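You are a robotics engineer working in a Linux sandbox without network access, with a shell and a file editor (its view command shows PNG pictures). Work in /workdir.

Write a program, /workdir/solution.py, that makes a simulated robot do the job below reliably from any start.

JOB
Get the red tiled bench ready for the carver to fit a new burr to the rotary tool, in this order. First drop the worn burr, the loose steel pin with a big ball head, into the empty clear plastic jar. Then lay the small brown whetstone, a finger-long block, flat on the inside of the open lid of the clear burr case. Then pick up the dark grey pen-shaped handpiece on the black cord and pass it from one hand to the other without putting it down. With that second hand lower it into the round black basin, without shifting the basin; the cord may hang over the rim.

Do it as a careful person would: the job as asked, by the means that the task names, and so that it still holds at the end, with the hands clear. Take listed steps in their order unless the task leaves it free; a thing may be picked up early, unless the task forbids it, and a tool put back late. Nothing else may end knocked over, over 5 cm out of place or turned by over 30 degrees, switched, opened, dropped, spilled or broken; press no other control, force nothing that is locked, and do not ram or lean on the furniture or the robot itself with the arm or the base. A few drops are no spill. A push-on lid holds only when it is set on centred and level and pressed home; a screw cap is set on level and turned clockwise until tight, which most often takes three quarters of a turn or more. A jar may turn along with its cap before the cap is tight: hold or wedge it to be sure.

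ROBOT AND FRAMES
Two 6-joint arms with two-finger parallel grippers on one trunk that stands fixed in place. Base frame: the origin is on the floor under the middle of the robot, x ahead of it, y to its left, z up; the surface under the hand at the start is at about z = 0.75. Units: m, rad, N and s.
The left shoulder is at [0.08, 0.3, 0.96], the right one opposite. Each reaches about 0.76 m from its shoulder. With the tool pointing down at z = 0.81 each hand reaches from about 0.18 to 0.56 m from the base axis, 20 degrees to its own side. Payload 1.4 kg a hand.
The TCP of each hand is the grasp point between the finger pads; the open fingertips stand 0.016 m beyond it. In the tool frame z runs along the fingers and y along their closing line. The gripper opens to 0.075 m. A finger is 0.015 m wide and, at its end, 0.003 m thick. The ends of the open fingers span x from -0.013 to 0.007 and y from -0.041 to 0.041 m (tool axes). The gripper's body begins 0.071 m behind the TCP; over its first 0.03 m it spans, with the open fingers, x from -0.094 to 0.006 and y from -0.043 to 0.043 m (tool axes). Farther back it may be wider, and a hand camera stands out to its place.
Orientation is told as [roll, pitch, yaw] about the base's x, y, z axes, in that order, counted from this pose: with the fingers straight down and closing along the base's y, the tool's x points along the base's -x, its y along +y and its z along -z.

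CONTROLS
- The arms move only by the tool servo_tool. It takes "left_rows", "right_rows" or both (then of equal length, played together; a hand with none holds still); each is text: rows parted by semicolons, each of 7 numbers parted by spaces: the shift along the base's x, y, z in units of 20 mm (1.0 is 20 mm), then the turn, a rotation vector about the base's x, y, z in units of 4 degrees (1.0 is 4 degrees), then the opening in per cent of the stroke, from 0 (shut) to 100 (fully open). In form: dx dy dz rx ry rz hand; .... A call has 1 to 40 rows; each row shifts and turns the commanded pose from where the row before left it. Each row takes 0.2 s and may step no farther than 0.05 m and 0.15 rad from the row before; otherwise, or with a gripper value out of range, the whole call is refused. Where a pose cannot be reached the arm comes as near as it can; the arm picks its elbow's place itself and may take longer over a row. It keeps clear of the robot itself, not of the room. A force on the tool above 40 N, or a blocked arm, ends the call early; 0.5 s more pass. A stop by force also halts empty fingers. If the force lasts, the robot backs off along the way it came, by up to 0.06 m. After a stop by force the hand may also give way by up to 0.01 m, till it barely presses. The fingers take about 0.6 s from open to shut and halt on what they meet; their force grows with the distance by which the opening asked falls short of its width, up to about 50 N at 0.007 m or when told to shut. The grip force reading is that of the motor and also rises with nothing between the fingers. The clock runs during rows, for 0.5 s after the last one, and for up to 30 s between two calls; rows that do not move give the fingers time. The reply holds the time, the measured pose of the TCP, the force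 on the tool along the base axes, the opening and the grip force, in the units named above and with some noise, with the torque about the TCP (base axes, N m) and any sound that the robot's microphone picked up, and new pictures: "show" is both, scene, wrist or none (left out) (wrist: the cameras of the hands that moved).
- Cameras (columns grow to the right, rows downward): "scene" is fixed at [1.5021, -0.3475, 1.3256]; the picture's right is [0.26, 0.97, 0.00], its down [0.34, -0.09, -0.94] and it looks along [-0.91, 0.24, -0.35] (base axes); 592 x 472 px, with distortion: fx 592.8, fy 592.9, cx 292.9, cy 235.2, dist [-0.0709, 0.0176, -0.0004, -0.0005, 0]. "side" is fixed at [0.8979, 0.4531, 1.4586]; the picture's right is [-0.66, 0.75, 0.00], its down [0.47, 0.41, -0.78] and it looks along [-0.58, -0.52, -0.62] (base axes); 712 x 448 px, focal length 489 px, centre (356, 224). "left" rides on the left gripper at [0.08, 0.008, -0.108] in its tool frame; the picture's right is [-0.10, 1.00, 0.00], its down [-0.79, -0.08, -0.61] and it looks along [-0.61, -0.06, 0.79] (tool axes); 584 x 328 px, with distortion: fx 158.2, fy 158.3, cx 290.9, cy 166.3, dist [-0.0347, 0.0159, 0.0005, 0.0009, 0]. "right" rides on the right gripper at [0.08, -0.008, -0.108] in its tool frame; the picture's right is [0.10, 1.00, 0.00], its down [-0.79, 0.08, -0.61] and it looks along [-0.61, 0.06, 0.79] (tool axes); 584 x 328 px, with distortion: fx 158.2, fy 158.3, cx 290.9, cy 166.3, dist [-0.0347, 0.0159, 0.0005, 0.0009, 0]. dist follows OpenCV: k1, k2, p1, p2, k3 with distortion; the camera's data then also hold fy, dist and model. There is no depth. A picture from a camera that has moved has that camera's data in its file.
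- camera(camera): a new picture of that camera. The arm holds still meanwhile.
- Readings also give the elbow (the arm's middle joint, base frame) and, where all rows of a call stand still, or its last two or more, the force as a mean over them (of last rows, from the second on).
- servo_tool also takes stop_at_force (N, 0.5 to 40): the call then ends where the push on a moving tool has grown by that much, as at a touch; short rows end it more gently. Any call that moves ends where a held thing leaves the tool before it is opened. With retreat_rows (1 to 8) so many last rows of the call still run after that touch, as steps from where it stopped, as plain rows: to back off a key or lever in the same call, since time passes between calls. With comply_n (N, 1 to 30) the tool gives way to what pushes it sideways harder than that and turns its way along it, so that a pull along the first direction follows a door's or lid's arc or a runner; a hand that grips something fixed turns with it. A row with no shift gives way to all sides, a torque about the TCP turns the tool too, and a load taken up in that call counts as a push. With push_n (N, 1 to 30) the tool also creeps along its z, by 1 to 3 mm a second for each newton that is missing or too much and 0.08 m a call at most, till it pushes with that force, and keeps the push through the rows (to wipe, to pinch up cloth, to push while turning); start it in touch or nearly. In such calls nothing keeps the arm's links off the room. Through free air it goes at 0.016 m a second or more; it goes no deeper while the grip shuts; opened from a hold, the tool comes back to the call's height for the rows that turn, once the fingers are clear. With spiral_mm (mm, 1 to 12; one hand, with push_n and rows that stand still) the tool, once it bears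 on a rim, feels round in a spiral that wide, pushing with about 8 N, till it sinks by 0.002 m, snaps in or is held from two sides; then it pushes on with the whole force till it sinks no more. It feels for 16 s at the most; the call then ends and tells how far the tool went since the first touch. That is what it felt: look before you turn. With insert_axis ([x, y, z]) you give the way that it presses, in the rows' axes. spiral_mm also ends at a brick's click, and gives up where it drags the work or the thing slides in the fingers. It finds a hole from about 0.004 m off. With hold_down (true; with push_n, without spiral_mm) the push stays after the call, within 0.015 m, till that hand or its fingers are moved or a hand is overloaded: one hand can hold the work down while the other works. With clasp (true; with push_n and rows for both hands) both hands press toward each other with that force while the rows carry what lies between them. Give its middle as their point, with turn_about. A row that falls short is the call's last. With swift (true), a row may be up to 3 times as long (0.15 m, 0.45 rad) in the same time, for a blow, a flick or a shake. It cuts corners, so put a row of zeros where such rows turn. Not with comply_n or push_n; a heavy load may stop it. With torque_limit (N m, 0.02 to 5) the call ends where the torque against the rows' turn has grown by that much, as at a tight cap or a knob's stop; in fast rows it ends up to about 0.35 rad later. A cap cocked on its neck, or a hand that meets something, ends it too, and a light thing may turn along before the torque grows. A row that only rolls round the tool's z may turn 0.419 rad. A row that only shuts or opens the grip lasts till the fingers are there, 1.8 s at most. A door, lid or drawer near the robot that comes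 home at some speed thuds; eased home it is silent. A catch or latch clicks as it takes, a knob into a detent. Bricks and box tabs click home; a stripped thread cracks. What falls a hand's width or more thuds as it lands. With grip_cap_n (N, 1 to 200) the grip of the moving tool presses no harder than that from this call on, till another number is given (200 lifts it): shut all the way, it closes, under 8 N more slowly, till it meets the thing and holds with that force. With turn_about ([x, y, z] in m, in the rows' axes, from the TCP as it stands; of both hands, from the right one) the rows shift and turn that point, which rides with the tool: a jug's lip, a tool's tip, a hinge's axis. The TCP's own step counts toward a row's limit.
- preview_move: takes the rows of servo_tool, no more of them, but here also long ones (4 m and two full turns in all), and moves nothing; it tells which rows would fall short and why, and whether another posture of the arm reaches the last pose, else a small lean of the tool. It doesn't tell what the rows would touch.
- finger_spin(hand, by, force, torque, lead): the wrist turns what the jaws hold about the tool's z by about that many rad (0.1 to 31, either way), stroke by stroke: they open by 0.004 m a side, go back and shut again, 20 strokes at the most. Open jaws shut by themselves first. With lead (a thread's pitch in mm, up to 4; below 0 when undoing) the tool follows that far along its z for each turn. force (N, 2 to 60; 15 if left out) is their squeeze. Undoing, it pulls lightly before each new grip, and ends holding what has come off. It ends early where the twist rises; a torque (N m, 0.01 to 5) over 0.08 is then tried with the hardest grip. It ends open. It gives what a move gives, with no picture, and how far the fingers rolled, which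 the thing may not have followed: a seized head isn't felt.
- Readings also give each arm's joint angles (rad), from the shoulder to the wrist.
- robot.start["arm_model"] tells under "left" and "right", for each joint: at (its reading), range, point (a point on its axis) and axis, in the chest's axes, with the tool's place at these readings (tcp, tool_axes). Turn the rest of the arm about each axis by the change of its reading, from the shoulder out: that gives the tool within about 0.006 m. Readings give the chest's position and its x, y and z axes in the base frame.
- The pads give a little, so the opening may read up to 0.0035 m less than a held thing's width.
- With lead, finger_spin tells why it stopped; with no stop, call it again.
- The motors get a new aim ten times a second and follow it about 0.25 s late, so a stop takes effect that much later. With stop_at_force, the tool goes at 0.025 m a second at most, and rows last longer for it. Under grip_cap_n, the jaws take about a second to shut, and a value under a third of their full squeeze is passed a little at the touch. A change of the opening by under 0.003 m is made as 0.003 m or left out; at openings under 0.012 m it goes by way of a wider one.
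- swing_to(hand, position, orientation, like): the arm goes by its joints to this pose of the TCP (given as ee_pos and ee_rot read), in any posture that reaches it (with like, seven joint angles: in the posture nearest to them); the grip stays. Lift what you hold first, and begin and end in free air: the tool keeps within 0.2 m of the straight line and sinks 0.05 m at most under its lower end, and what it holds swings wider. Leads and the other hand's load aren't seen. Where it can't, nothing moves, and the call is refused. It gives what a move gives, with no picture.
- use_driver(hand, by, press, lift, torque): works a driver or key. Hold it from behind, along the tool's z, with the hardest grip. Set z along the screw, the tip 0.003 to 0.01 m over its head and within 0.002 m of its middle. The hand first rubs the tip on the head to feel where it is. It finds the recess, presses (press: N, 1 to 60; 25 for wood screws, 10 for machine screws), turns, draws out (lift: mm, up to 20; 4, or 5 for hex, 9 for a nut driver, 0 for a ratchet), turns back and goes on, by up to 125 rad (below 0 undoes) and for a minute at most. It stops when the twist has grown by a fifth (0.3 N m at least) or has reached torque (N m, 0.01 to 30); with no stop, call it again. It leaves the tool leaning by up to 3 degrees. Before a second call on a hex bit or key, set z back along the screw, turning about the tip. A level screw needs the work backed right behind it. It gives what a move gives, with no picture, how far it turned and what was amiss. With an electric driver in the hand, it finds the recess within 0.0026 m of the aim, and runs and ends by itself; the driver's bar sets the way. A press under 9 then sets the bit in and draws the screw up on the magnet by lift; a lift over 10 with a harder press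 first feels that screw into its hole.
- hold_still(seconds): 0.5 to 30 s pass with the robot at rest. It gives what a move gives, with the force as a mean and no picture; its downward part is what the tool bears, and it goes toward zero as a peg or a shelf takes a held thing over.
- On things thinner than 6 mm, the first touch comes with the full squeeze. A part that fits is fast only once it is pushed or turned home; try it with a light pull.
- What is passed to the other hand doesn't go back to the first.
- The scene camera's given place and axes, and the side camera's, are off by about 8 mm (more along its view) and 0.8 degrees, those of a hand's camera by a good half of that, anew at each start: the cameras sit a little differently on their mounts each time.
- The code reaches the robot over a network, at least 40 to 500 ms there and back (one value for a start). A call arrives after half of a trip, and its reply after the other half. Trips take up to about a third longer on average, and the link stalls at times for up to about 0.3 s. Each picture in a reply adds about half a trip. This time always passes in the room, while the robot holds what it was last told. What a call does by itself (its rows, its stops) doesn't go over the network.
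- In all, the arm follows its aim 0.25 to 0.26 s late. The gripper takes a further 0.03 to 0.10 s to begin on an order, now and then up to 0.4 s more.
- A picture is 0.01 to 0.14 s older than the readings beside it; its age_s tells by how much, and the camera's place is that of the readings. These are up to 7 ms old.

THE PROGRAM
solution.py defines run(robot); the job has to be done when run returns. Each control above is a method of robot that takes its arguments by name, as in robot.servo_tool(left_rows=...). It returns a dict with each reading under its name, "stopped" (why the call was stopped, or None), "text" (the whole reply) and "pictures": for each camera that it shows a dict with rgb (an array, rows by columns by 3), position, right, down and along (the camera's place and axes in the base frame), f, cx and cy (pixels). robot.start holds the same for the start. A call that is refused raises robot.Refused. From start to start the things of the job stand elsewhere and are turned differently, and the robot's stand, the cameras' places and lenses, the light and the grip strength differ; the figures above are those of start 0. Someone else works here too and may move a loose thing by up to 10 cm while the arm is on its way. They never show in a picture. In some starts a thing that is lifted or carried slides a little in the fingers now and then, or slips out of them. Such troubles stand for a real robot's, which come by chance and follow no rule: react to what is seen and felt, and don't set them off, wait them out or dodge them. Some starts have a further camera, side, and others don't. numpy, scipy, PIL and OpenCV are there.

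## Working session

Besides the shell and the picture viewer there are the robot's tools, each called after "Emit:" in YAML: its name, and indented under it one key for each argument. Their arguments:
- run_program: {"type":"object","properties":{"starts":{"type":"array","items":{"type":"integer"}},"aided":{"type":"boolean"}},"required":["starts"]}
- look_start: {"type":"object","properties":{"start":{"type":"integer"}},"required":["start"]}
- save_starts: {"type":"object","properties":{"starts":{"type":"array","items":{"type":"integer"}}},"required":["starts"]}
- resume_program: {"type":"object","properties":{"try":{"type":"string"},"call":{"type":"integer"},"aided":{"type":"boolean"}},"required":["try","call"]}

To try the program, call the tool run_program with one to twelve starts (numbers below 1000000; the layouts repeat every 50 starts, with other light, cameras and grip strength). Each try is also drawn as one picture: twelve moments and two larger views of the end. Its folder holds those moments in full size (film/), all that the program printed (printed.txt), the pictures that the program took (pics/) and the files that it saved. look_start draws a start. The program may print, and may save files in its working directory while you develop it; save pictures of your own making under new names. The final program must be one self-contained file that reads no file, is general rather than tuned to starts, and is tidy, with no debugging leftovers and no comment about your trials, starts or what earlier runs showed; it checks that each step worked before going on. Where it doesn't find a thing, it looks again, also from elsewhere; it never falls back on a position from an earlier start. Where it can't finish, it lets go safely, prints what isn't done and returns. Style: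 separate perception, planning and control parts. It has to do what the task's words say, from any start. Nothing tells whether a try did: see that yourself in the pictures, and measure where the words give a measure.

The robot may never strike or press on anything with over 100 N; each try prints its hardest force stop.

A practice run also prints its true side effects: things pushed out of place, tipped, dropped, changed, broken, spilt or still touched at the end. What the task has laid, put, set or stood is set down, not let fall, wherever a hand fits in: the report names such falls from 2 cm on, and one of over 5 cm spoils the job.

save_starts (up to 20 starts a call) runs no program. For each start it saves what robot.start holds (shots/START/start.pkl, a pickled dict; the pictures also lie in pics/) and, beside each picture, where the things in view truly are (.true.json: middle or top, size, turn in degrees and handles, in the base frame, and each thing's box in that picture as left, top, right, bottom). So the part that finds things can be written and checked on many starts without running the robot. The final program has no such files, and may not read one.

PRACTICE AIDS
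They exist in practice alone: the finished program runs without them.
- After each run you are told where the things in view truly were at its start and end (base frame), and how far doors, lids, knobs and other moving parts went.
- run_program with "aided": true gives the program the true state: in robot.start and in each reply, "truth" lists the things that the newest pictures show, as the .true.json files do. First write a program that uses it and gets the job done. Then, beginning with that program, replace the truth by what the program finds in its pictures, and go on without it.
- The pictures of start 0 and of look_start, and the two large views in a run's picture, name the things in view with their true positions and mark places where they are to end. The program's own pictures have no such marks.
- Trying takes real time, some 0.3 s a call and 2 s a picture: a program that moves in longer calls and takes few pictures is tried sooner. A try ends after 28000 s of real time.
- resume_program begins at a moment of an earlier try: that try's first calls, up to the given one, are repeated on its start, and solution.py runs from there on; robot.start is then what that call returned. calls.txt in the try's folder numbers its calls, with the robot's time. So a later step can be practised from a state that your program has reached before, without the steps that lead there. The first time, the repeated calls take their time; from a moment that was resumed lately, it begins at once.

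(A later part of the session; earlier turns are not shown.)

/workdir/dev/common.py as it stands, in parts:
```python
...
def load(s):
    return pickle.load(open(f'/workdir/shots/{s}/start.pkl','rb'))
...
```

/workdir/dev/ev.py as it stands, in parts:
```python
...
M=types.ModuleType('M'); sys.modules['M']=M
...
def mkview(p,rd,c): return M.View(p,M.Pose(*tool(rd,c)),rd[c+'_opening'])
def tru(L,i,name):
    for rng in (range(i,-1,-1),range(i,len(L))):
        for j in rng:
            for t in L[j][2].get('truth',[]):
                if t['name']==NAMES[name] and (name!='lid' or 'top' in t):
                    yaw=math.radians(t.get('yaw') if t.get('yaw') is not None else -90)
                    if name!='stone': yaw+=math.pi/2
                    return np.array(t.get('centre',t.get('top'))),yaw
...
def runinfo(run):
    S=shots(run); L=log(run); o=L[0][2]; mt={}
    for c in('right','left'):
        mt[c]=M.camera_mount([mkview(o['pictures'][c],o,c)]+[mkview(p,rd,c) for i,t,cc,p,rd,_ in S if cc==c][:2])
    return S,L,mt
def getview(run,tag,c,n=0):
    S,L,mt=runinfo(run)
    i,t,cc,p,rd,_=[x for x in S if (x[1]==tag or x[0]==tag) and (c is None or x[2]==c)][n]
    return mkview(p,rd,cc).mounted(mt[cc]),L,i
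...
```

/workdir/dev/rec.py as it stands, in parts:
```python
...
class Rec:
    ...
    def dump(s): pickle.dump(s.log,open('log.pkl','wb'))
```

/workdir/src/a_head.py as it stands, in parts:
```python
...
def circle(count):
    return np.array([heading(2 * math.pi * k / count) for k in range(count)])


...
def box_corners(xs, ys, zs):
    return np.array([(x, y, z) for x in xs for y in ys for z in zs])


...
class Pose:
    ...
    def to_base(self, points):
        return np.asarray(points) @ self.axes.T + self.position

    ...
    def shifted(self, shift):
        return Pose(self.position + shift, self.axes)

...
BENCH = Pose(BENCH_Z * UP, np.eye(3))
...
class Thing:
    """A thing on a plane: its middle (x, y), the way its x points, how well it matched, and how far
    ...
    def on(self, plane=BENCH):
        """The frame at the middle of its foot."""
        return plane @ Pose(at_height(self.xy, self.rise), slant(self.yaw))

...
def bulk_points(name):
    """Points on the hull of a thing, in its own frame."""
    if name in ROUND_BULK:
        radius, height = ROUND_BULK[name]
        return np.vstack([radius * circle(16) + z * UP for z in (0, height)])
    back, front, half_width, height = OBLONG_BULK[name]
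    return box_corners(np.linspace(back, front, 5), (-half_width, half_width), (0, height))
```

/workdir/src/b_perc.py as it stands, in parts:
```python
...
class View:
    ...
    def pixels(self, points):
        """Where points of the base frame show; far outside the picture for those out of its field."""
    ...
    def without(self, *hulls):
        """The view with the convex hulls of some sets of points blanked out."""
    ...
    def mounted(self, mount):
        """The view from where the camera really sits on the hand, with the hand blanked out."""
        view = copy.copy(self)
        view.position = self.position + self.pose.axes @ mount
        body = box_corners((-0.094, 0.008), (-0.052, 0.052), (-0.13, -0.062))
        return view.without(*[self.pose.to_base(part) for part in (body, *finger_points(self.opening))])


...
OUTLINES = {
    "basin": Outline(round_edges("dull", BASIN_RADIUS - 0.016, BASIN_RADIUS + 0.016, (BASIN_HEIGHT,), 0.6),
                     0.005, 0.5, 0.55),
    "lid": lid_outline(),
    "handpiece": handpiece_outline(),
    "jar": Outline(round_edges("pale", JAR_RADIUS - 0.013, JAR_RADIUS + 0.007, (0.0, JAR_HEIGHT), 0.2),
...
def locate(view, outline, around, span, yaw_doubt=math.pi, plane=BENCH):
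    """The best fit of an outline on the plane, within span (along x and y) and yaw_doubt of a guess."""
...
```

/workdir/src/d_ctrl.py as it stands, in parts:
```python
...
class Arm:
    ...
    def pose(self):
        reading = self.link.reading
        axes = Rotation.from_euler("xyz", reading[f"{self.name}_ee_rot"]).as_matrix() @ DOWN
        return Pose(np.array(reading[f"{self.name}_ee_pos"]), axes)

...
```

```bash
cd /workdir && cat src/c_plan.py && cat src/d_ctrl.py
```

```text
# ----------------------------------------------------------------------------------------------
# Planning
# ----------------------------------------------------------------------------------------------

class Reach:
    """Tells from the arm's model how far a pose lies inside the arm's limits."""

    def __init__(self, model, chest):
        point, axis = np.array(model["point"]), np.array(model["axis"])
        self.base = np.array(chest) + [point[0, 0], point[0, 1], point[1, 2]]
        self.offset = np.linalg.norm((point[1] - point[0])[:2])
        upper, fore = point[3] - point[1], point[4] - point[3]
        self.upper, self.fore = np.linalg.norm(upper), np.linalg.norm(fore)
        self.elbow_zero = model["at"][3] - math.acos(upper @ fore / self.upper / self.fore)
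        wrist = point[6] + axis[6] * ((point[5] - point[6]) @ axis[6])
        self.link = np.linalg.norm(np.cross(wrist - point[4], axis[4]))
        self.wrist = (wrist - model["tcp"]) @ np.array(model["tool_axes"]).T
        self.limits = np.array(model["range"])

    def _in_arm_plane(self, pose):
        """The level way out to the wrist, the fingers' pitch, and the forearm's end from the shoulder."""
        offset = pose.to_base(self.wrist) - self.base
        out = heading(math.atan2(offset[1], offset[0]))
        pitch = math.atan2(pose.axes[:, 2] @ out, pose.axes[2, 2]) % (2 * math.pi)
        return out, pitch, offset @ out - self.offset - self.link * math.sin(pitch), offset[2] - self.link * math.cos(pitch)

    def spare_length(self, pose):
        """How far the arm is from being stretched (m)."""
        return self.upper + self.fore - math.hypot(*self._in_arm_plane(pose)[2:])

    def slack(self, pose):
        """Positive where the pose is reached with some room to spare, in about radians."""
        stretch = 5 * (self.spare_length(pose) - 0.012)
        if stretch < 0:
            return stretch
        out, pitch, radial, rise = self._in_arm_plane(pose)
        span, fingers = math.hypot(radial, rise), pose.axes[:, 2]
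        cosine = (self.upper ** 2 + span ** 2 - self.fore ** 2) / (2 * self.upper * span)
        shoulder = math.atan2(radial, rise) - math.acos(np.clip(cosine, -1, 1))
        forearm = math.atan2(radial - self.upper * math.sin(shoulder), rise - self.upper * math.cos(shoulder))
        ahead = math.sin(pitch) * UP - math.cos(pitch) * out
        angles = [shoulder, forearm - shoulder + self.elbow_zero, pitch - forearm - self.elbow_zero,
                  math.acos(np.clip(fingers[1] * out[0] - fingers[0] * out[1], -1, 1)),
                  math.acos(np.clip(-pose.axes[:, 0] @ ahead, -1, 1))]
        low, high = self.limits[[1, 3, 4, 5, 6]].T
        return min(stretch, np.min(angles - low) - 0.08, np.min(high - angles) - 0.08)

    def eased(self, pose, measure=None):
        """The pose, with the fingers leant outward as little as is needed for the measure, slack by default."""
        measure = measure or self.slack
        offset = pose.position - self.base
        sideways = heading(math.atan2(offset[1], offset[0]) - math.pi / 2)
        leant = [Pose(pose.position, turn(lean * sideways) @ pose.axes) for lean in np.radians(range(61))]
        return next((each for each in leant if measure(each) >= 0), None) or max(leant, key=measure)

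    def short_of_stretch(self, pose):
        """Eases a pose that would stretch the arm, whose elbow could then flip over."""
        return self.eased(pose, lambda each: self.spare_length(each) - 0.007)


def hand_points(opening):
    """Points on the hull of the fingers, the gripper's body and the camera, in the tool frame."""
    body = box_corners(np.linspace(-0.094, 0.006, 7), np.linspace(-0.046, 0.046, 7), (-0.071, -0.1))
    bracket = box_corners(np.linspace(0, 0.07, 5), (-0.012, 0.012), (-0.112,))
    camera = [(x, y, z) for x, z in ((0.07, -0.12), (0.087, -0.103), (0.104, -0.12)) for y in (-0.022, 0, 0.022)]
    return np.vstack([body, bracket, camera, *finger_points(opening)])


def beyond_box(*excess):
    """Signed distance from a solid, given how far points lie beyond each of its perpendicular bounds."""
    excess = np.stack(excess)
    return np.linalg.norm(np.maximum(excess, 0), axis=0) + np.minimum(excess.max(axis=0), 0)


def distance_to(name, thing, points):
    """Signed distances of points from a thing on the bench."""
    x, y, z = thing.on().to_local(points).T
    if name in OBLONG_BULK:
        back, front, half_width, height = OBLONG_BULK[name]
        return beyond_box(np.maximum(back - x, x - front), np.abs(y) - half_width, z - height)
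    radius, height = ROUND_BULK[name]
    if name == "basin":
        inside = np.interp(z, [0, height], [BASIN_FLOOR_RADIUS, BASIN_MOUTH_RADIUS])
        half_wall = (radius - BASIN_MOUTH_RADIUS) / 2
        return beyond_box(np.abs(np.hypot(x, y) - inside - half_wall) - half_wall, z - height)
    return beyond_box(np.hypot(x, y) - radius, z - height)


def clearance(pose, points, obstacles):
    """How near the points come to the obstacles, or to the beam that the arms stand on."""
    placed, obstacles = pose.to_base(points), {**obstacles, "shoulder beam": Thing(np.zeros(2))}
    return min(distance_to(name, thing, placed).min() for name, thing in obstacles.items())


def pose_cost(pose, reach, points, obstacles):
    """What speaks against working at a pose: it grows as the arm stretches and as the hand nears things."""
    hover = pose.shifted(0.04 * UP)
    if min(reach.slack(pose), reach.slack(hover) + 0.03) < 0:
        return math.inf
    room = clearance(pose, points, obstacles)
    if room < -0.01:
        return math.inf
    return 15 * max(0.0, 0.03 - reach.spare_length(hover)) + 40 * max(0.0, 0.03 - room) + 400 * max(0.0, 0.008 - room)


def choose(options, reach, opening, obstacles, what):
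    """The best of some (pose, cost) options."""
    points = hand_points(opening)
    best, least = None, math.inf
    for pose, cost in sorted(options, key=lambda option: option[1]):
        if cost >= least:
            break
        cost += pose_cost(pose, reach, points, obstacles)
        if cost < least:
            best, least = pose, cost
    if best is None:
        raise Setback(f"there is no clear pose within reach to {what}")
    return best


@dataclass
class Grip:
    """How a thing is taken from the bench."""
    name: str
    opening: float
    release: float
    widths: tuple
    station: float = 0.0
    pitches: tuple = tuple(range(0, 41, 4))
    preferred_pitch: float = 0.0
    look_from: tuple = (0.0, 0.0, 0.03)
    yaws: tuple = (0.0, math.pi)


BURR_GRIP = Grip("burr", 0.028, 0.018, (0.0005, 0.008), station=-0.002)
STONE_GRIP = Grip("stone", 0.058, 0.04, (0.022, 0.033), pitches=tuple(range(0, 33, 4)), preferred_pitch=12,
                  look_from=(0.0, 0.0, 0.04))
REAR_GRIP = Grip("handpiece", 0.062, STROKE, (0.02, 0.034), station=0.056, look_from=(-0.074, 0.0, 0.05), yaws=(0.0,))
MIDDLE_GRIP = Grip("handpiece", 0.062, 0.048, (0.02, 0.034), station=-0.01, look_from=(-0.008, 0.0, 0.05), yaws=(0.0,))


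def plan_grasp(grip, thing, reach, obstacles):
    """The tool's pose with its fingertips on the bench on either side of the thing."""
    spot = thing.on().to_base(grip.station * AHEAD)
    options = []
    for yaw in (wrapped(thing.yaw + flip) for flip in grip.yaws):
        for pitch in grip.pitches:
            for roll in range(-24, 25, 4):
                axes = attitude(yaw, *np.radians([pitch, roll]))
                cost = math.radians(abs(pitch - grip.preferred_pitch) + 4 * abs(roll)) + 0.15 * abs(yaw)
                options.append((Pose(spot, axes).backed_off(TIP), cost))
    return choose(options, reach, grip.opening, obstacles, f"take the {grip.name}")


def carried_along(pose, before, after):
    """A pose that keeps its place by a thing which is now seen a little elsewhere, perhaps end for end."""
    after = Thing(after.xy, before.yaw + wrapped(after.yaw - before.yaw, math.pi), rise=after.rise)
    return after.on() @ before.on().inverse @ pose


def in_hand(grasp, thing):
    """A thing's frame in the tool's after a grasp; one with like ends counts as pointing away from the camera."""
    frame = thing.on()
    if frame.axes[:, 0] @ grasp.axes[:, 0] > 0:
        frame = Pose(frame.position, frame.axes @ slant(math.pi))
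    return grasp.inverse @ frame


def squared_up(handpiece, tool):
    """The handpiece's frame once the fingers have shut on it: midway between them, with its z up them."""
    spot = tool.to_local(handpiece.to_base((MIDDLE_GRIP.station, 0, PEN_RADIUS))) * (1, 0, 1)
    axis = handpiece.axes[:, 0] @ tool.axes
    axes = DOWN @ slant(pitch=math.atan2(-axis[2], -axis[0]))
    return tool @ Pose(spot, axes).moved((-MIDDLE_GRIP.station, 0, -PEN_RADIUS))


def plan_low_carry(start, goal, points, obstacles):
    """Poses on the lowest way over the bench that is clear; the hand turns on the way, at its start or at its end."""
    least_room = min(0.025, *[clearance(pose, points, obstacles) - 0.004 for pose in (start, goal)])
    for height in np.arange(BENCH_Z + 0.035, SAFE_Z, 0.015):
        first, last = (pose.raised_to(height) for pose in (start, goal))
        for middle in (first.towards(last, 0.5), Pose(first.position, last.axes), Pose(last.position, first.axes)):
            way = [a.towards(b, share) for a, b in ((first, middle), (middle, last)) for share in np.linspace(0, 1, 9)]
            if all(clearance(pose, points, obstacles) > least_room for pose in way):
                return [first, middle, last, goal]
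    return [start.raised_to(SAFE_Z), goal.raised_to(SAFE_Z), goal]


def plan_burr_drop(held, jar, reach, obstacles):
    """The burr slants into the middle of the jar's mouth, its shank first."""
    middle = jar.on().to_base((JAR_HEIGHT - 0.01) * UP)
    options = [(Pose(middle, attitude(yaw, math.radians(pitch))).moved(-held.position), abs(pitch - 28) / 57 + abs(yaw))
               for pitch in range(16, 45, 4) for yaw in np.radians(range(-60, 61, 15))]
    return choose(options, reach, BURR_GRIP.release, obstacles, "drop the burr")


def plan_stone_laying(held, tool, lid, reach, obstacles):
    """The whetstone lies along the lid, the way round that takes less turning, and as level as the arm can hold it."""
    middle = lid.on().to_base(LID_FLOOR * UP)
    options = [(Pose(middle, slant(yaw, *np.radians([pitch, roll]))) @ held.inverse,
                0.3 * abs(yaw - lean_and_yaw(tool.axes)[1]) + (abs(roll) + 3 * pitch) / 10)
               for yaw in (lid.yaw - math.pi / 2, lid.yaw + math.pi / 2)
               for roll in range(-24, 25, 2) for pitch in (0, 4, 8)]
    return choose(options, reach, STONE_GRIP.release, obstacles, "lay the whetstone down")


def beside_lid(lay, lid):
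    """Where the whetstone waits over bare bench, while the camera sees the lid past it."""
    return lay.shifted(slant(lid.yaw) @ (-0.08, 0.0, 0.02))


HANDOVER_Z = BENCH_Z + 0.13
HANDOVER_ROLL = math.radians(62)


def plan_take(handpiece, side):
    """The second hand's grasp on a handpiece in the air, at its balance; that hand comes from its own side."""
    axis = handpiece.axes[:, 0]
    axes = attitude(0.0, math.radians(10), -side * HANDOVER_ROLL)
    askew = math.asin(axis @ axes[:, 1])
    spot = handpiece.to_base((MIDDLE_GRIP.station, 0, PEN_RADIUS))
    return Pose(spot, axes @ turn(-askew * UP)).moved((0.003, 0, 0.002))


TAKE_STANDOFFS = (0.075, 0.035, 0.0)


def plan_offer(held, handpiece, side, giver, taker, obstacles, earlier):
    """The first hand's pose for the handover: in easy reach of both arms, over bare bench, and away from
    the earlier offers that came to nothing."""
    axes = slant(roll=side * HANDOVER_ROLL)
    hand, shaft = hand_points(STROKE), bulk_points("handpiece")
    best, most = None, -math.inf
    for x in np.arange(0.38, 0.54, 0.02):
        for y in np.arange(-0.25, 0.251, 0.02):
            frame = Pose(np.array([x, y, HANDOVER_Z]), axes).moved(-PEN_RADIUS * UP)
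            offer, take = frame @ held.inverse, plan_take(frame, side)
            slack = min(giver.slack(offer.shifted(0.02 * UP)), *[taker.slack(take.backed_off(way)) for way in TAKE_STANDOFFS])
            room = min(clearance(offer, hand, obstacles), clearance(take, hand, obstacles), 0.035)
            bare = min(clearance(Thing(np.array([x, y])).on().shifted(0.05 * UP), shaft, obstacles), 0.05)
            fresh = min([np.linalg.norm(offer.position - other.position) for other in earlier] + [0.05])
            merit = min(slack, 0.25) + 10 * room + 4 * bare + 5 * fresh - np.linalg.norm([x, y] - handpiece.xy)
            if slack > 0 and room > 0.01 and merit > most:
                best, most = offer, merit
    if best is None:
        raise Setback("there is no room to pass the handpiece")
    return best


def plan_lowering(held, basin, reach, obstacles):
    """The handpiece stands nose down on the basin's floor, so that its stiff cord leads over the rim."""
    nose = basin.on().to_base((0.012 - BASIN_FLOOR_RADIUS, 0, BASIN_FLOOR + 0.004))
    options = [(Pose(nose, slant(0.0, math.radians(23), math.radians(roll))).moved((PEN_LENGTH / 2, 0, -PEN_RADIUS))
                @ held.inverse, abs(roll) / 20) for roll in range(-30, 31, 3)]
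    return choose(options, reach, MIDDLE_GRIP.release, obstacles, "lower the handpiece")


def plan_vantage(name, thing, reach, shift=(0.0, 0.0, 0.0)):
    """A pose above everything on the bench, from which the camera sees a thing and the bench around it."""
    offset = {"jar": (0, 0, 0.175), "basin": (-0.03, 0, 0.19)}.get(name, (0, 0, 0.15))
    return reach.eased(Pose(at_height(thing.xy, BENCH_Z) + offset + shift, attitude()))


def plan_survey(side, reach, thorough=False):
    """Poses from which a hand's camera sees its half of the bench."""
    spots = [(0.34, 0.28, -8), (0.49, 0.2, 8)] + thorough * [(0.47, 0.38, 8), (0.4, 0.08, 0)]
    return [reach.eased(Pose(np.array([x, side * y, BENCH_Z + 0.2]), attitude(pitch=math.radians(pitch))))
            for x, y, pitch in spots]


def plan_rest(side):
    return Pose(np.array([0.33, side * 0.3, BENCH_Z + 0.2]), attitude())


# ----------------------------------------------------------------------------------------------
# Control
# ----------------------------------------------------------------------------------------------

class Link:
    """The robot, with its newest readings."""

    def __init__(self, robot):
        self.robot = robot
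        self.reading = robot.start

    def servo(self, **arguments):
        try:
            self.reading = self.robot.servo_tool(**arguments)
        except self.robot.Refused as refusal:
            raise Setback(f"a move was refused: {refusal}")
        return self.reading


class Arm:
    """One arm. It keeps count of the commanded pose (aim), which the soft joints follow with a lag."""

    ROW_TURN = 0.11
    FULL_SQUEEZE = 200

    def __init__(self, link, side):
        self.link, self.side = link, side
        self.name = "left" if side > 0 else "right"
        start = link.robot.start
        self.reach = Reach(start["arm_model"][self.name], start["chest position"])
        self.aim = self.pose
        self.asked_opening = self.opening
        self.squeeze = self.FULL_SQUEEZE
        self.mount = np.zeros(3)
        self.grip = None
        self.held = None

    @property
    def pose(self):
        reading = self.link.reading
        axes = Rotation.from_euler("xyz", reading[f"{self.name}_ee_rot"]).as_matrix() @ DOWN
        return Pose(np.array(reading[f"{self.name}_ee_pos"]), axes)

    @property
    def opening(self):
        return self.link.reading[f"{self.name}_opening"]

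    @property
    def holding(self):
        """Whether the fingers still stand as far apart as the thing that they took is wide."""
        return self.grip is not None and self.grip.widths[0] <= self.opening <= self.grip.widths[1]

    def view_of(self, reply):
        return View(reply["pictures"][self.name], self.pose, self.opening)

    def snapshot(self):
        return self.view_of(self.link.robot.camera(camera=self.name))

    def look(self):
        return self.snapshot().mounted(self.mount)

    def _row(self, shift=np.zeros(3), rotation=np.zeros(3)):
        numbers = [*(shift / 0.02), *(np.degrees(rotation) / 4), np.clip(100 * self.asked_opening / STROKE, 0, 100)]
        return " ".join(f"{number:.4f}" for number in numbers)

    def _play(self, rows):
        """Plays rows; returns why they were cut short, or None."""
        reply = self.link.servo(**{f"{self.name}_rows": ";".join(rows)}, grip_cap_n=self.squeeze)
        trouble = reply["stopped"] or next((line for line in reply["text"].splitlines() if "out of reach" in line), None)
        if trouble:
            self.aim = self.pose
        return trouble

    def follow(self, poses, step):
        """Leads the aim through the poses, by step (m) a row; returns why it was cut short, or None."""
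        path = [self.aim]
        for goal in map(self.reach.short_of_stretch, poses):
            start = path[-1]
            (lean0, yaw0), (lean1, yaw1) = lean_and_yaw(start.axes), lean_and_yaw(goal.axes)
            angle = np.linalg.norm(lean1 - lean0) + abs(yaw1 - yaw0)
            count = math.ceil(max(np.linalg.norm(goal.position - start.position) / step, angle / self.ROW_TURN) - 1e-6)
            path += [start.towards(goal, (k + 1) / count) for k in range(count)]
        rows = [self._row(b.position - a.position, turn_vector(b.axes @ a.axes.T)) for a, b in zip(path, path[1:])]
        for first in range(0, len(rows), 39):
            trouble = self._play(rows[first:first + 39] + [self._row()])
            if trouble:
                return trouble
        self.aim = path[-1]
        return None

    def move(self, *poses, step=0.01):
        trouble = self.follow(poses, step)
        if trouble and "out of reach" not in trouble:
            raise Setback(f"the {self.name} arm stopped: {trouble}")

    def corrected(self, goal):
        """The aim that would bring the tool to the goal if its lag stayed as it is."""
        pose = self.pose
        return Pose(self.aim.position + goal.position - pose.position, goal.axes @ pose.axes.T @ self.aim.axes)

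    def settle(self, goal, within=0.002, rounds=3):
        """Goes to a goal nearby and corrects the lag until the readings show the tool there."""
        for _ in range(rounds):
            pose = self.pose
            if (np.linalg.norm(goal.position - pose.position) < within
                    and np.linalg.norm(turn_vector(goal.axes @ pose.axes.T)) < 0.025):
                break
            self.move(self.corrected(goal))

    def pass_through(self, poses, step=0.025):
        """Goes through poses in free air, making up for how far the arm sags under a load."""
        sag = max(0.0, self.aim.position[2] - self.pose.position[2]) if self.holding else 0.0
        *way, goal = [pose.shifted(sag * UP) for pose in poses]
        self.move(*map(self.reach.eased, way), goal, step=step)

    def travel(self, goal, height=SAFE_Z):
        """Up, across at a height that clears what is on the bench, and down to the goal."""
        first, last = (pose.raised_to(height) for pose in (self.pose if self.holding else self.aim, goal))
        self.pass_through([first.towards(last, share) for share in np.linspace(0, 1, 5)] + [goal])

    def is_near(self, goal):
        pose = self.pose
        return (np.linalg.norm((goal.position - pose.position)[:2]) < 0.03
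                and np.linalg.norm(turn_vector(goal.axes @ pose.axes.T)) < 0.5)

    def set_opening(self, opening):
        self.asked_opening = opening
        self._play([self._row()] * 5)

    def close_on(self, grip, held):
        """Shuts the fingers on a thing whose frame in the tool's is held."""
        self.set_opening(0.0)
        self.grip, self.held = grip, held
        self.check_hold()

    def check_hold(self):
        if not self.holding:
            raise Setback(f"the {self.grip.name} isn't in the {self.name} hand")

    def release(self):
        opening = self.grip.release
        self.grip = self.held = None
        self.set_opening(opening)
        self.squeeze = self.FULL_SQUEEZE

    def feel_down(self, goal, spare=0.02, load=0.0):
        """Lowers the tool through the goal, by spare at the most, till something bears it.

        load is the weight (N) of what the hand holds.
        """
        hover = goal.raised_to(min(goal.position[2] + 0.012, self.pose.position[2]))
        self.move(self.corrected(hover), step=0.008)
        stalled = 0
        while self.pose.position[2] > goal.position[2] - spare:
            before, aim = self.pose.position[2], self.aim
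            if not stalled and before > goal.position[2] + 0.002:
                aim = aim.towards(self.corrected(Pose(at_height(goal.position, before), self.pose.axes)), 0.6)
            if self.follow([aim.shifted(-0.003 * UP)], 0.002):
                return
            stalled = stalled + 1 if before - self.pose.position[2] < 0.0008 else 0
            borne = self.link.reading[f"{self.name}_wrist_force"][2] > 3.0 - load
            if stalled >= (2 if borne else 9):
                self.move(self.aim.shifted(0.003 * UP))
                return
        raise Setback(f"the {self.name} hand felt nothing where the surface should be")
```

```bash
cd /workdir && cat dev/tail.py dev/ev.py dev/t_lid2.py; ls dev runs | head -120
```

```text
# ---- development only ----
import pickle, traceback, sys
NOTES = open('notes.txt', 'w')
def note(*a): NOTES.write(' '.join(map(str, a)) + '\n'); NOTES.flush()
TN = {'burr':'round burr','jar':'plastic jar','stone':'small whetstone','lid':'burr case lid','handpiece':'rotary handpiece','basin':'black rubber basin','bottle':'glue bottle'}
class Rec:
    def __init__(s, robot):
        s.r = robot; s.log = [('start', {}, robot.start)]; s.Refused = robot.Refused; s.start = robot.start; s.last = robot.start
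    def __getattr__(s, n):
        f = getattr(s.r, n)
        def g(**k):
            out = f(**k)
            fr = sys._getframe(1); names = []
            while fr: names.append(fr.f_code.co_name); fr = fr.f_back
            names = [x for x in names if hasattr(Job, x) or x in ('feel_down', 'close_on', 'release')]
            k = dict(k, tag='/'.join(reversed(names)))
            if n == 'camera': k['reading'] = {a: b for a, b in s.last.items() if a not in ('pictures', 'text', 'truth', 'arm_model')}
            else: s.last = out
            s.log.append((n, k, out))
            if out.get('stopped'): note(len(s.log) - 1, 'STOP', k['tag'], out['stopped'])
            for line in out['text'].splitlines():
                if 'out of reach' in line or 'sound' in line or 'heard' in line: note(len(s.log) - 1, k['tag'], line[:150])
            return out
        return g
    def truth(s, name):
        for n, k, o in reversed(s.log):
            for t in o.get('truth', []):
                if t['name'] == TN[name] and (name != 'lid' or 'top' in t):
                    yaw = math.radians(t.get('yaw') if t.get('yaw') is not None else -90) + (name != 'stone') * math.pi / 2
                    return np.array(t.get('centre', t.get('top'))), yaw
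_run = run
def run(robot):
    r = Rec(robot)
    def err(name, th):
        t = r.truth(name)
        if th is None: return 'NONE'
        txt = f'{th.xy.round(3)} {math.degrees(th.yaw):.0f} s={th.score:.2f} rise={th.rise*1000:.0f}'
        if t is None: return txt
        per = OUTLINES[name].period
        return txt + f' err={((th.xy - t[0][:2]) * 1000).round()} {math.degrees(wrapped(th.yaw - t[1], per)) if per else 0:.0f}'
    tr, se, sl, sh, bj, cm = Scene.track, Scene.search, slid_in_hand, sight_handpiece, Scene.burr_in_jar, camera_mount
    def track(s, name, *a):
        th = tr(s, name, *a); note(len(r.log) - 1, 'track', name, r.log[-1][1]['tag'].split('/', 1)[-1], err(name, th)); return th
    def search(s, name, *a):
        ok = se(s, name, *a); note(len(r.log) - 1, 'search', name, err(name, s.things[name] if ok else None)); return ok
    def slid(v, name, held):
        h = sl(v, name, held); name == 'handpiece' and note(len(r.log) - 1, 'op', v.opening); name != 'handpiece' and note(len(r.log) - 1, 'slid', name, (h.position * 1000).round(), 'by', round(float(held.to_local(h.position)[0] * 1000), 1) if h is not held else 'unseen', 'op', v.opening); return h
    def sight(v, guess, span):
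        p = sh(v, guess, span); t = r.truth('handpiece'); S = (MIDDLE_GRIP.station, 0, PEN_RADIUS)
        note(len(r.log) - 1, 'sight', None if p is None else f'at {(v.pose.to_local(p.to_base(S)) * 1000).round()} moved {((p.to_base(S) - guess.to_base(S)) @ v.pose.axes * 1000).round()} axis {np.degrees(p.axes[:, 0] @ v.pose.axes).round()[1:]}'); return p
    sol = Scene.stone_on_lid
    def onlid(s, v):
        floor = s.things["lid"].on() @ Pose(LID_FLOOR * UP, slant(math.pi / 2))
        st = locate(v, STONE_ON_LID, Thing(np.zeros(2)), 0.022, 0.8, floor)
        ok = sol(s, v); note(len(r.log) - 1, 'shows lid', (st.xy * 1000).round(), round(math.degrees(st.yaw)), f'{ok}:{st.score:.2f}'); return ok
    Scene.stone_on_lid = onlid
    def shw(v, o, f, span, yd):
        sc = locate(v, o, Thing(np.zeros(2)), span, yd, f).score
        note(len(r.log) - 1, 'shows', [k for k, x in globals().items() if x is o][0], round(sc, 2)); return sc >= o.least_score
    globals()['shows'] = shw
    def mount(v):
        m = cm(v); note('mount', (m * 1000).round(1)); return m
    Scene.track, Scene.search = track, search
    globals().update(slid_in_hand=slid, sight_handpiece=sight, camera_mount=mount)
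    def prnt(*a): note(len(r.log) - 1, '!!', *a); __builtins__['print'](*a) if isinstance(__builtins__, dict) else __builtins__.print(*a)
    globals()['print'] = prnt
    try: _run(r)
    except Exception: traceback.print_exc(); note(traceback.format_exc())
    finally:
        note('time', r.last['time_s'], 'calls', len(r.log))
        pickle.dump(r.log, open('log.pkl', 'wb'))
import sys,time,math,functools,types; sys.path.insert(0,'/workdir/dev')
from common import *
M=types.ModuleType('M'); sys.modules['M']=M
exec(''.join(open(f'/workdir/src/{n}.py').read() for n in('a_head','b_perc')),M.__dict__)
NAMES={'burr':'round burr','jar':'plastic jar','stone':'small whetstone','lid':'burr case lid','handpiece':'rotary handpiece','basin':'black rubber basin','bottle':'glue bottle'}
def mkview(p,rd,c): return M.View(p,M.Pose(*tool(rd,c)),rd[c+'_opening'])
def tru(L,i,name):
    for rng in (range(i,-1,-1),range(i,len(L))):
        for j in rng:
            for t in L[j][2].get('truth',[]):
                if t['name']==NAMES[name] and (name!='lid' or 'top' in t):
                    yaw=math.radians(t.get('yaw') if t.get('yaw') is not None else -90)
                    if name!='stone': yaw+=math.pi/2
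                    return np.array(t.get('centre',t.get('top'))),yaw
def draw(view,outline,th,col=(0,255,0),im=None,plane=None):
    im=view.picture['rgb'].copy() if im is None else im
    F=th.on(plane or M.BENCH)
    for e in outline.edges:
        for z in e.levels:
            P=(e.inner+e.outer)/2
            for u,v in view.pixels(F.to_base(np.c_[P,np.full(len(P),z)])):
                if abs(u)<2000 and abs(v)<2000: cv2.circle(im,(int(round(u)),int(round(v))),0,col,-1)
    return im
@functools.lru_cache(4)
def runinfo(run):
    S=shots(run); L=log(run); o=L[0][2]; mt={}
    for c in('right','left'):
        mt[c]=M.camera_mount([mkview(o['pictures'][c],o,c)]+[mkview(p,rd,c) for i,t,cc,p,rd,_ in S if cc==c][:2])
    return S,L,mt
def getview(run,tag,c,n=0):
    S,L,mt=runinfo(run)
    i,t,cc,p,rd,_=[x for x in S if (x[1]==tag or x[0]==tag) and (c is None or x[2]==c)][n]
    return mkview(p,rd,cc).mounted(mt[cc]),L,i
RUNS5=[f'005_start{s}' for s in (0,2,3,6,10,19,22,26)]
def allviews(runs):
    for run in runs:
        S,L,mt=runinfo(run)
        for i,t,cc,p,rd,_ in S:
            if cc in('left','right'): yield run,i,t,mkview(p,rd,cc).mounted(mt[cc]),L
from ev import *
import glob,os
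from multiprocessing import Pool
def job(run):
    out=[]
    S,L,mt=runinfo(run); n=0
    for i,t,cc,p,rd,_ in S:
        kind='near' if t.endswith('stone_onto_lid/home_in/look_past_load') else 'vant' if t.endswith('stone_onto_lid/find/spot') or t.endswith('stone_onto_lid/confirm') else 'surv' if 'survey' in t and cc=='left' else None
        if not kind: continue
        n+=kind=='near'
        if n>3 and kind=='near': continue
        v=mkview(p,rd,cc).mounted(mt[cc]); c,yaw=tru(L,i,'lid')
        if kind=='near': v=v.without(v.pose.to_base(M.box_corners((-0.04,0.04),(-0.014,0.014),(-0.005,0.02))))
        sc=M.Scene(); sc.things={'basin':M.Thing(tru(L,i,'basin')[0][:2]+(-.003,.005)),'lid':M.Thing(c[:2]+(.005,-.006),0.04)}
        t0=time.time()
        if kind=='surv': del sc.things['lid']; sc.search('lid',[v]); th=sc.things.get('lid')
        else: th=sc.track('lid',v)
        out.append((kind,run,i,None if th is None else (round(th.score,2),*((th.xy-c[:2])*1000).round(),round(math.degrees(th.yaw))),time.time()-t0))
    return out
if __name__=='__main__':
    runs=[os.path.basename(d) for d in sorted(glob.glob('/workdir/runs/*')) if os.path.basename(d)[:3] in sys.argv[1:]]
    with Pool(2) as P: R=sum(P.map(job,runs),[])
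    for kind in('surv','vant','near'):
        r=[x for x in R if x[0]==kind]; A=np.array([x[3] for x in r if x[3]])
        print(kind,len(r),'none',len(r)-len(A),'min',A.min(0),'med',np.median(A,0),'max',A.max(0),'t',round(np.mean([x[4] for x in r]),2))
        for x in r:
            if kind!='surv' and (x[3] is None or max(map(abs,x[3][1:]))>13): print('  ',x[1:4])
dev:
aided1.py
aided2.py
bas.py
base.py
brief.py
common.py
droop.py
ev.py
g1.png
g2.png
hh.py
hh2.py
lay.py
only_hp.py
rec.py
sub.py
t1.py
t_brown.py
t_lid.py
t_lid2.py
t_plan.py
t_sight.py
tail.py

runs:
003_start1
004_start1
004_start19
005_start0
005_start10
005_start19
005_start2
005_start22
005_start26
005_start3
005_start6
006_start50
006_start56
007_start50
007_start56
008_start50
008_start56
009_start1
009_start4
009_start5
009_start7
009_start8
009_start9
010_start1
010_start11
010_start12
010_start13
010_start14
010_start15
010_start4
010_start7
011_start14
011_start15
011_start16
011_start17
011_start18
011_start7
012_start14
012_start15
012_start19
012_start20
012_start21
012_start23
012_start33
012_start7
013_start24
013_start25
013_start26
013_start27
013_start28
013_start29
013_start30
013_start31
013_start32
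013_start34
014_start26
014_start30
014_start32
```

```bash
cd /workdir && nproc && cat dev/lay.py && cat > dev/t_lid3.py <<'EOF'
from ev import *
import glob,os,pickle
from multiprocessing import Pool
def job(run):
    out=[]
    S,L,mt=runinfo(run); n=0
    for i,t,cc,p,rd,_ in S:
        kind='near' if t.endswith('stone_onto_lid/home_in/look_past_load') else 'vant' if t.endswith('stone_onto_lid/find/spot') else None
        if not kind: continue
        n+=kind=='near'
        if n>2 and kind=='near': continue
        v=mkview(p,rd,cc).mounted(mt[cc]); c,yaw=tru(L,i,'lid')
        if kind=='near': v=v.without(v.pose.to_base(M.box_corners((-0.04,0.04),(-0.014,0.014),(-0.005,0.02))))
        b=M.Thing(tru(L,i,'basin')[0][:2]+(-.003,.005))
        v=v.without(b.on().to_base(M.bulk_points('basin')))
        o=M.OUTLINES['lid']
        th=M.locate(v,o,M.Thing(c[:2]+(.005,-.006),0.04),0.024,0.2)
        rises=np.linspace(-0.025,0.025,11)
        fits=[M.locate(v,o,th,0.03,o.yaw_step,M.BENCH.shifted(r*M.UP)) for r in rises]
        out.append((kind,run,i,v.position-c,np.array([[*(f.xy-c[:2]),f.yaw,f.score] for f in fits])))
    return out
if __name__=='__main__':
    runs=[os.path.basename(d) for d in sorted(glob.glob('/workdir/runs/*')) if os.path.basename(d)[:3] in sys.argv[1:]]
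    with Pool(2) as P: R=sum(P.map(job,runs),[])
    pickle.dump(R,open('/tmp/lid3.pkl','wb'))
    for kind,run,i,cam,F in R:
        if kind=='near': print(run,i,(cam*1000).round(),'flat',(F[5,:2]*1000).round(),round(F[5,3],2),'best',(F[:,3].argmax()-5)*5,(F[F[:,3].argmax(),:2]*1000).round(),round(F[:,3].max(),2))
EOF
cd dev && time python t_lid3.py 012 013; python lay.py 012 013
```

```text
2
import sys; sys.path.insert(0,'dev')
from ev import *
for pat in sys.argv[1:]:
  for d in sorted(glob.glob(f'/workdir/runs/{pat}*')):
    L=log(d)
    for i,(n,k,o) in enumerate(L):
        if k.get('tag')=='stone_onto_lid/release':
            g=lambda j,nm:[t for t in L[j][2].get('truth',[]) if t['name']==nm]
            b=L[i-1][1].get('reading',L[i-1][2]); s0=tru(L,i-1,'stone'); s1=tru(L,i+2,'stone'); lid=tru(L,i+2,'lid')
            rk=[(g(j,'burr rack') or [{'now':None}])[0]['now'] for j in (i-1,i,i+1)]
            print(d[14:],i,np.degrees(b['left_ee_rot']).round(),'z %.4f->%.4f'%(b['left_ee_pos'][2],o['left_ee_pos'][2]),'flop',round((s0[0][2]-s1[0][2])*1000),'off',((s1[0]-lid[0])[:2]*1000).round(),round(math.degrees(M.wrapped(s1[1]-lid[1]-math.pi/2,math.pi))),rk,'F',b['left_wrist_force'][2])
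012_start14 67 [-78. 101. 153.] flat [-3.  7.] 0.93 best 0 [-3.  7.] 0.93
012_start14 69 [-71. 103. 147.] flat [-2.  8.] 0.89 best 0 [-2.  8.] 0.89
012_start15 73 [-104. -130.  110.] flat [-13. -18.] 0.64 best -15 [-3. -0.] 0.74
012_start15 107 [-100. -111.  135.] flat [ -9. -14.] 0.66 best -10 [-1. -4.] 0.79
012_start19 76 [-69. 130. 104.] flat [-2. -1.] 0.99 best 5 [-3.  5.] 1.0
012_start20 75 [-69.  94. 131.] flat [-2.  1.] 0.62 best 15 [-3.  8.] 0.88
012_start20 77 [-118.   31.  123.] flat [-4. -6.] 0.76 best 15 [-10.  -4.] 0.89
012_start21 93 [-64. 125.  88.] flat [ 3. -3.] 0.61 best 10 [-0.  9.] 0.8
012_start23 94 [ -96. -116.  127.] flat [-2. -5.] 0.71 best -5 [-1.  0.] 0.74
012_start33 71 [-90. -83. 145.] flat [ 0. -1.] 0.64 best 0 [ 0. -1.] 0.64
012_start33 73 [-81.  32. 130.] flat [-9. -2.] 0.79 best 5 [-10.  -2.] 0.83
012_start7 70 [-106.  -84.  127.] flat [ -7. -13.] 0.67 best 0 [ -7. -13.] 0.67
012_start7 72 [-105. -101.  126.] flat [ -4. -12.] 0.67 best 0 [ -4. -12.] 0.67
013_start24 73 [ -97. -117.  133.] flat [-7. -3.] 0.6 best -5 [-1.  3.] 0.63
013_start25 68 [ -94. -111.  131.] flat [-2. -6.] 0.7 best 0 [-2. -6.] 0.7
013_start26 94 [ -87. -107.  136.] flat [1. 5.] 0.64 best 0 [1. 5.] 0.64
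013_start26 96 [ -82. -105.  130.] flat [2. 8.] 0.66 best 0 [2. 8.] 0.66
013_start27 95 [ -94. -123.  136.] flat [ 2. -0.] 0.64 best -5 [3. 4.] 0.69
013_start27 97 [ -81. -121.  129.] flat [-2.  0.] 0.67 best -5 [2. 6.] 0.69
013_start28 93 [-48.  92. 136.] flat [  1. -10.] 0.55 best 20 [ 3. -1.] 0.72
013_start28 95 [-55.  96. 119.] flat [ 4. -5.] 0.53 best 10 [ 1. -5.] 0.75
013_start29 75 [-75. 101. 129.] flat [ 1. -4.] 0.86 best 15 [-4.  7.] 0.95
013_start30 71 [-71. 104. 131.] flat [-1. -4.] 0.85 best 15 [-3.  8.] 0.94
013_start31 74 [-75. 105. 130.] flat [-3.  3.] 0.83 best 15 [-5. 14.] 0.89
013_start31 76 [-79. 110. 123.] flat [-3.  6.] 0.85 best 10 [-4. 13.] 0.94
013_start32 210 [-80. 128.  90.] flat [-4.  5.] 0.96 best 5 [-7. 11.] 0.98
013_start32 212 [-77. 142.  80.] flat [-4.  6.] 0.87 best 10 [-9. 22.] 0.98
013_start34 75 [-82. 103. 128.] flat [-6.  7.] 0.98 best 0 [-6.  7.] 0.98
012_start14 82 [  1.  -0. -89.] z 0.7699->0.7701 flop 1 off [-3.  7.] 2 [38.7, 38.6, 38.6] F 3.9
012_start15 121 [  0. -12. -92.] z 0.7785->0.7779 flop 2 off [-4. -6.] 1 [38.7, 37.5, 37.5] F 3.3
012_start19 88 [  1. -28. -94.] z 0.7701->0.7704 flop 0 off [-3. -1.] -2 [38.7, 38.7, 38.7] F 2.7
012_start20 141 [  1. -12. -94.] z 0.7805->0.7759 flop 0 off [-6. -5.] -5 [38.7, 38.0, 38.0] F 3.2
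012_start21 107 [  1. -32. -94.] z 0.7723->0.7729 flop 1 off [-4. -9.] -2 [38.6, 38.6, 38.5] F 4.3
012_start23 107 [ -0. -12.  89.] z 0.7703->0.7701 flop 0 off [-4. -3.] -2 [38.7, 38.6, 38.6] F 2.5
012_start33 105 [-0.  0. 94.] z 0.7774->0.7715 flop 0 off [-1.  3.] 1 [38.6, 38.6, 38.6] F 5.3
012_start7 85 [ -0. -12.  83.] z 0.7699->0.7704 flop 0 off [-1.  0.] -3 [38.7, 38.6, 38.6] F 2.8
013_start24 86 [ -1. -12.  92.] z 0.7707->0.7712 flop 0 off [-3.  0.] 1 [38.7, 38.4, 38.4] F 2.8
013_start25 81 [ -0. -12.  90.] z 0.7709->0.7716 flop 0 off [-5. -3.] -1 [38.7, 38.6, 38.6] F 4.2
013_start26 108 [ 0. -8. 96.] z 0.7718->0.7720 flop 1 off [-5.  6.] 2 [38.7, 38.6, 38.6] F 2.8
013_start27 144 [  0. -12. -89.] z 0.7702->0.7704 flop 0 off [-4. 13.] -2 [38.4, 38.4, 38.4] F 5.4
013_start28 107 [  1. -12. -96.] z 0.7750->0.7749 flop 1 off [-9.  1.] -2 [38.7, 38.6, 38.6] F 4.4
013_start29 88 [  0. -12. -91.] z 0.7706->0.7711 flop 0 off [-6.  4.] -1 [38.7, 38.6, 38.6] F 3.5
013_start30 85 [ -0. -12. -94.] z 0.7720->0.7733 flop 1 off [-3.  4.] -3 [38.6, 38.6, 38.6] F 4.5
013_start31 88 [  0. -12. -89.] z 0.7730->0.7732 flop 0 off [-6. 12.] -2 [38.7, 38.6, 38.6] F 2.9
013_start32 226 [  0. -32. -89.] z 0.7704->0.7711 flop 0 off [-6. 16.] 1 [38.7, 38.6, 38.6] F 3.4
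013_start34 87 [  0. -12. -86.] z 0.7710->0.7714 flop 0 off [-6.  5.] 2 [38.7, 38.6, 38.6] F 3.1
real	0m12.775s
user	0m19.572s
sys	0m4.690s
```

```bash
cd /workdir && python - <<'EOF'
import json,glob
f=sorted(glob.glob('shots/*/pics/*right.true.json')+glob.glob('shots/*/pics/*scene.true.json'))[0]
d=json.load(open(f))
for t in (d if isinstance(d,list) else d.get('things',d)):
    if 'case' in t['name'] or 'rack' in t['name']: print(t)
EOF
cd dev && python - <<'EOF'
from ev import *
ims=[]
for run,i in [('013_start32',212),('013_start31',76),('012_start15',73),('013_start28',93)]:
    v,L,i=getview(run,i,None)
    c,yaw=tru(L,i,'lid')
    im=cv2.resize(v.picture['rgb'],None,fx=3,fy=3,interpolation=cv2.INTER_CUBIC)
    for z,col in((0,(0,255,0)),(0.012,(0,255,255))):
        P=M.Thing(c[:2],yaw).on().to_base(np.array([(-.037,-.058,z),(.037,-.058,z),(.037,.058,z),(-.037,.058,z)]))
        px=v.pixels(P)*3+1
        for p in px: cv2.circle(im,tuple(int(q) for q in p),2,col,-1)
    m=px.mean(0).astype(int)
    x0=np.clip(m[0]-300,0,im.shape[1]-600); y0=np.clip(m[1]-220,0,im.shape[0]-440)
    ims.append(im[y0:y0+440,x0:x0+600])
cv2.imwrite('/workdir/dev/g1.png',np.vstack([np.hstack(ims[:2]),np.hstack(ims[2:])])[...,::-1])
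EOF
```

```text
{'name': 'burr case lid', 'top': [0.513, 0.23, 0.754], 'size': [0.112, 0.068], 'yaw': -90.0}
{'name': 'burr case lid', 'centre': [0.513, 0.23, 0.753], 'handles': [[0.475, 0.23, 0.755]], 'moves': 'turns', 'axis': [0.0, -1.0, 0.0], 'pivot': [0.552, 0.23, 0.76], 'now': 180.0, 'shut_open': [0.0, 180.0], 'box': [367, 174, 405, 192]}
{'name': 'burr rack', 'centre': [0.58, 0.23, 0.762], 'moves': 'turns', 'axis': [0.0, -1.0, 0.0], 'pivot': [0.573, 0.23, 0.757], 'now': 38.7, 'shut_open': [0.0, 75.0], 'box': [368, 193, 391, 200]}
```

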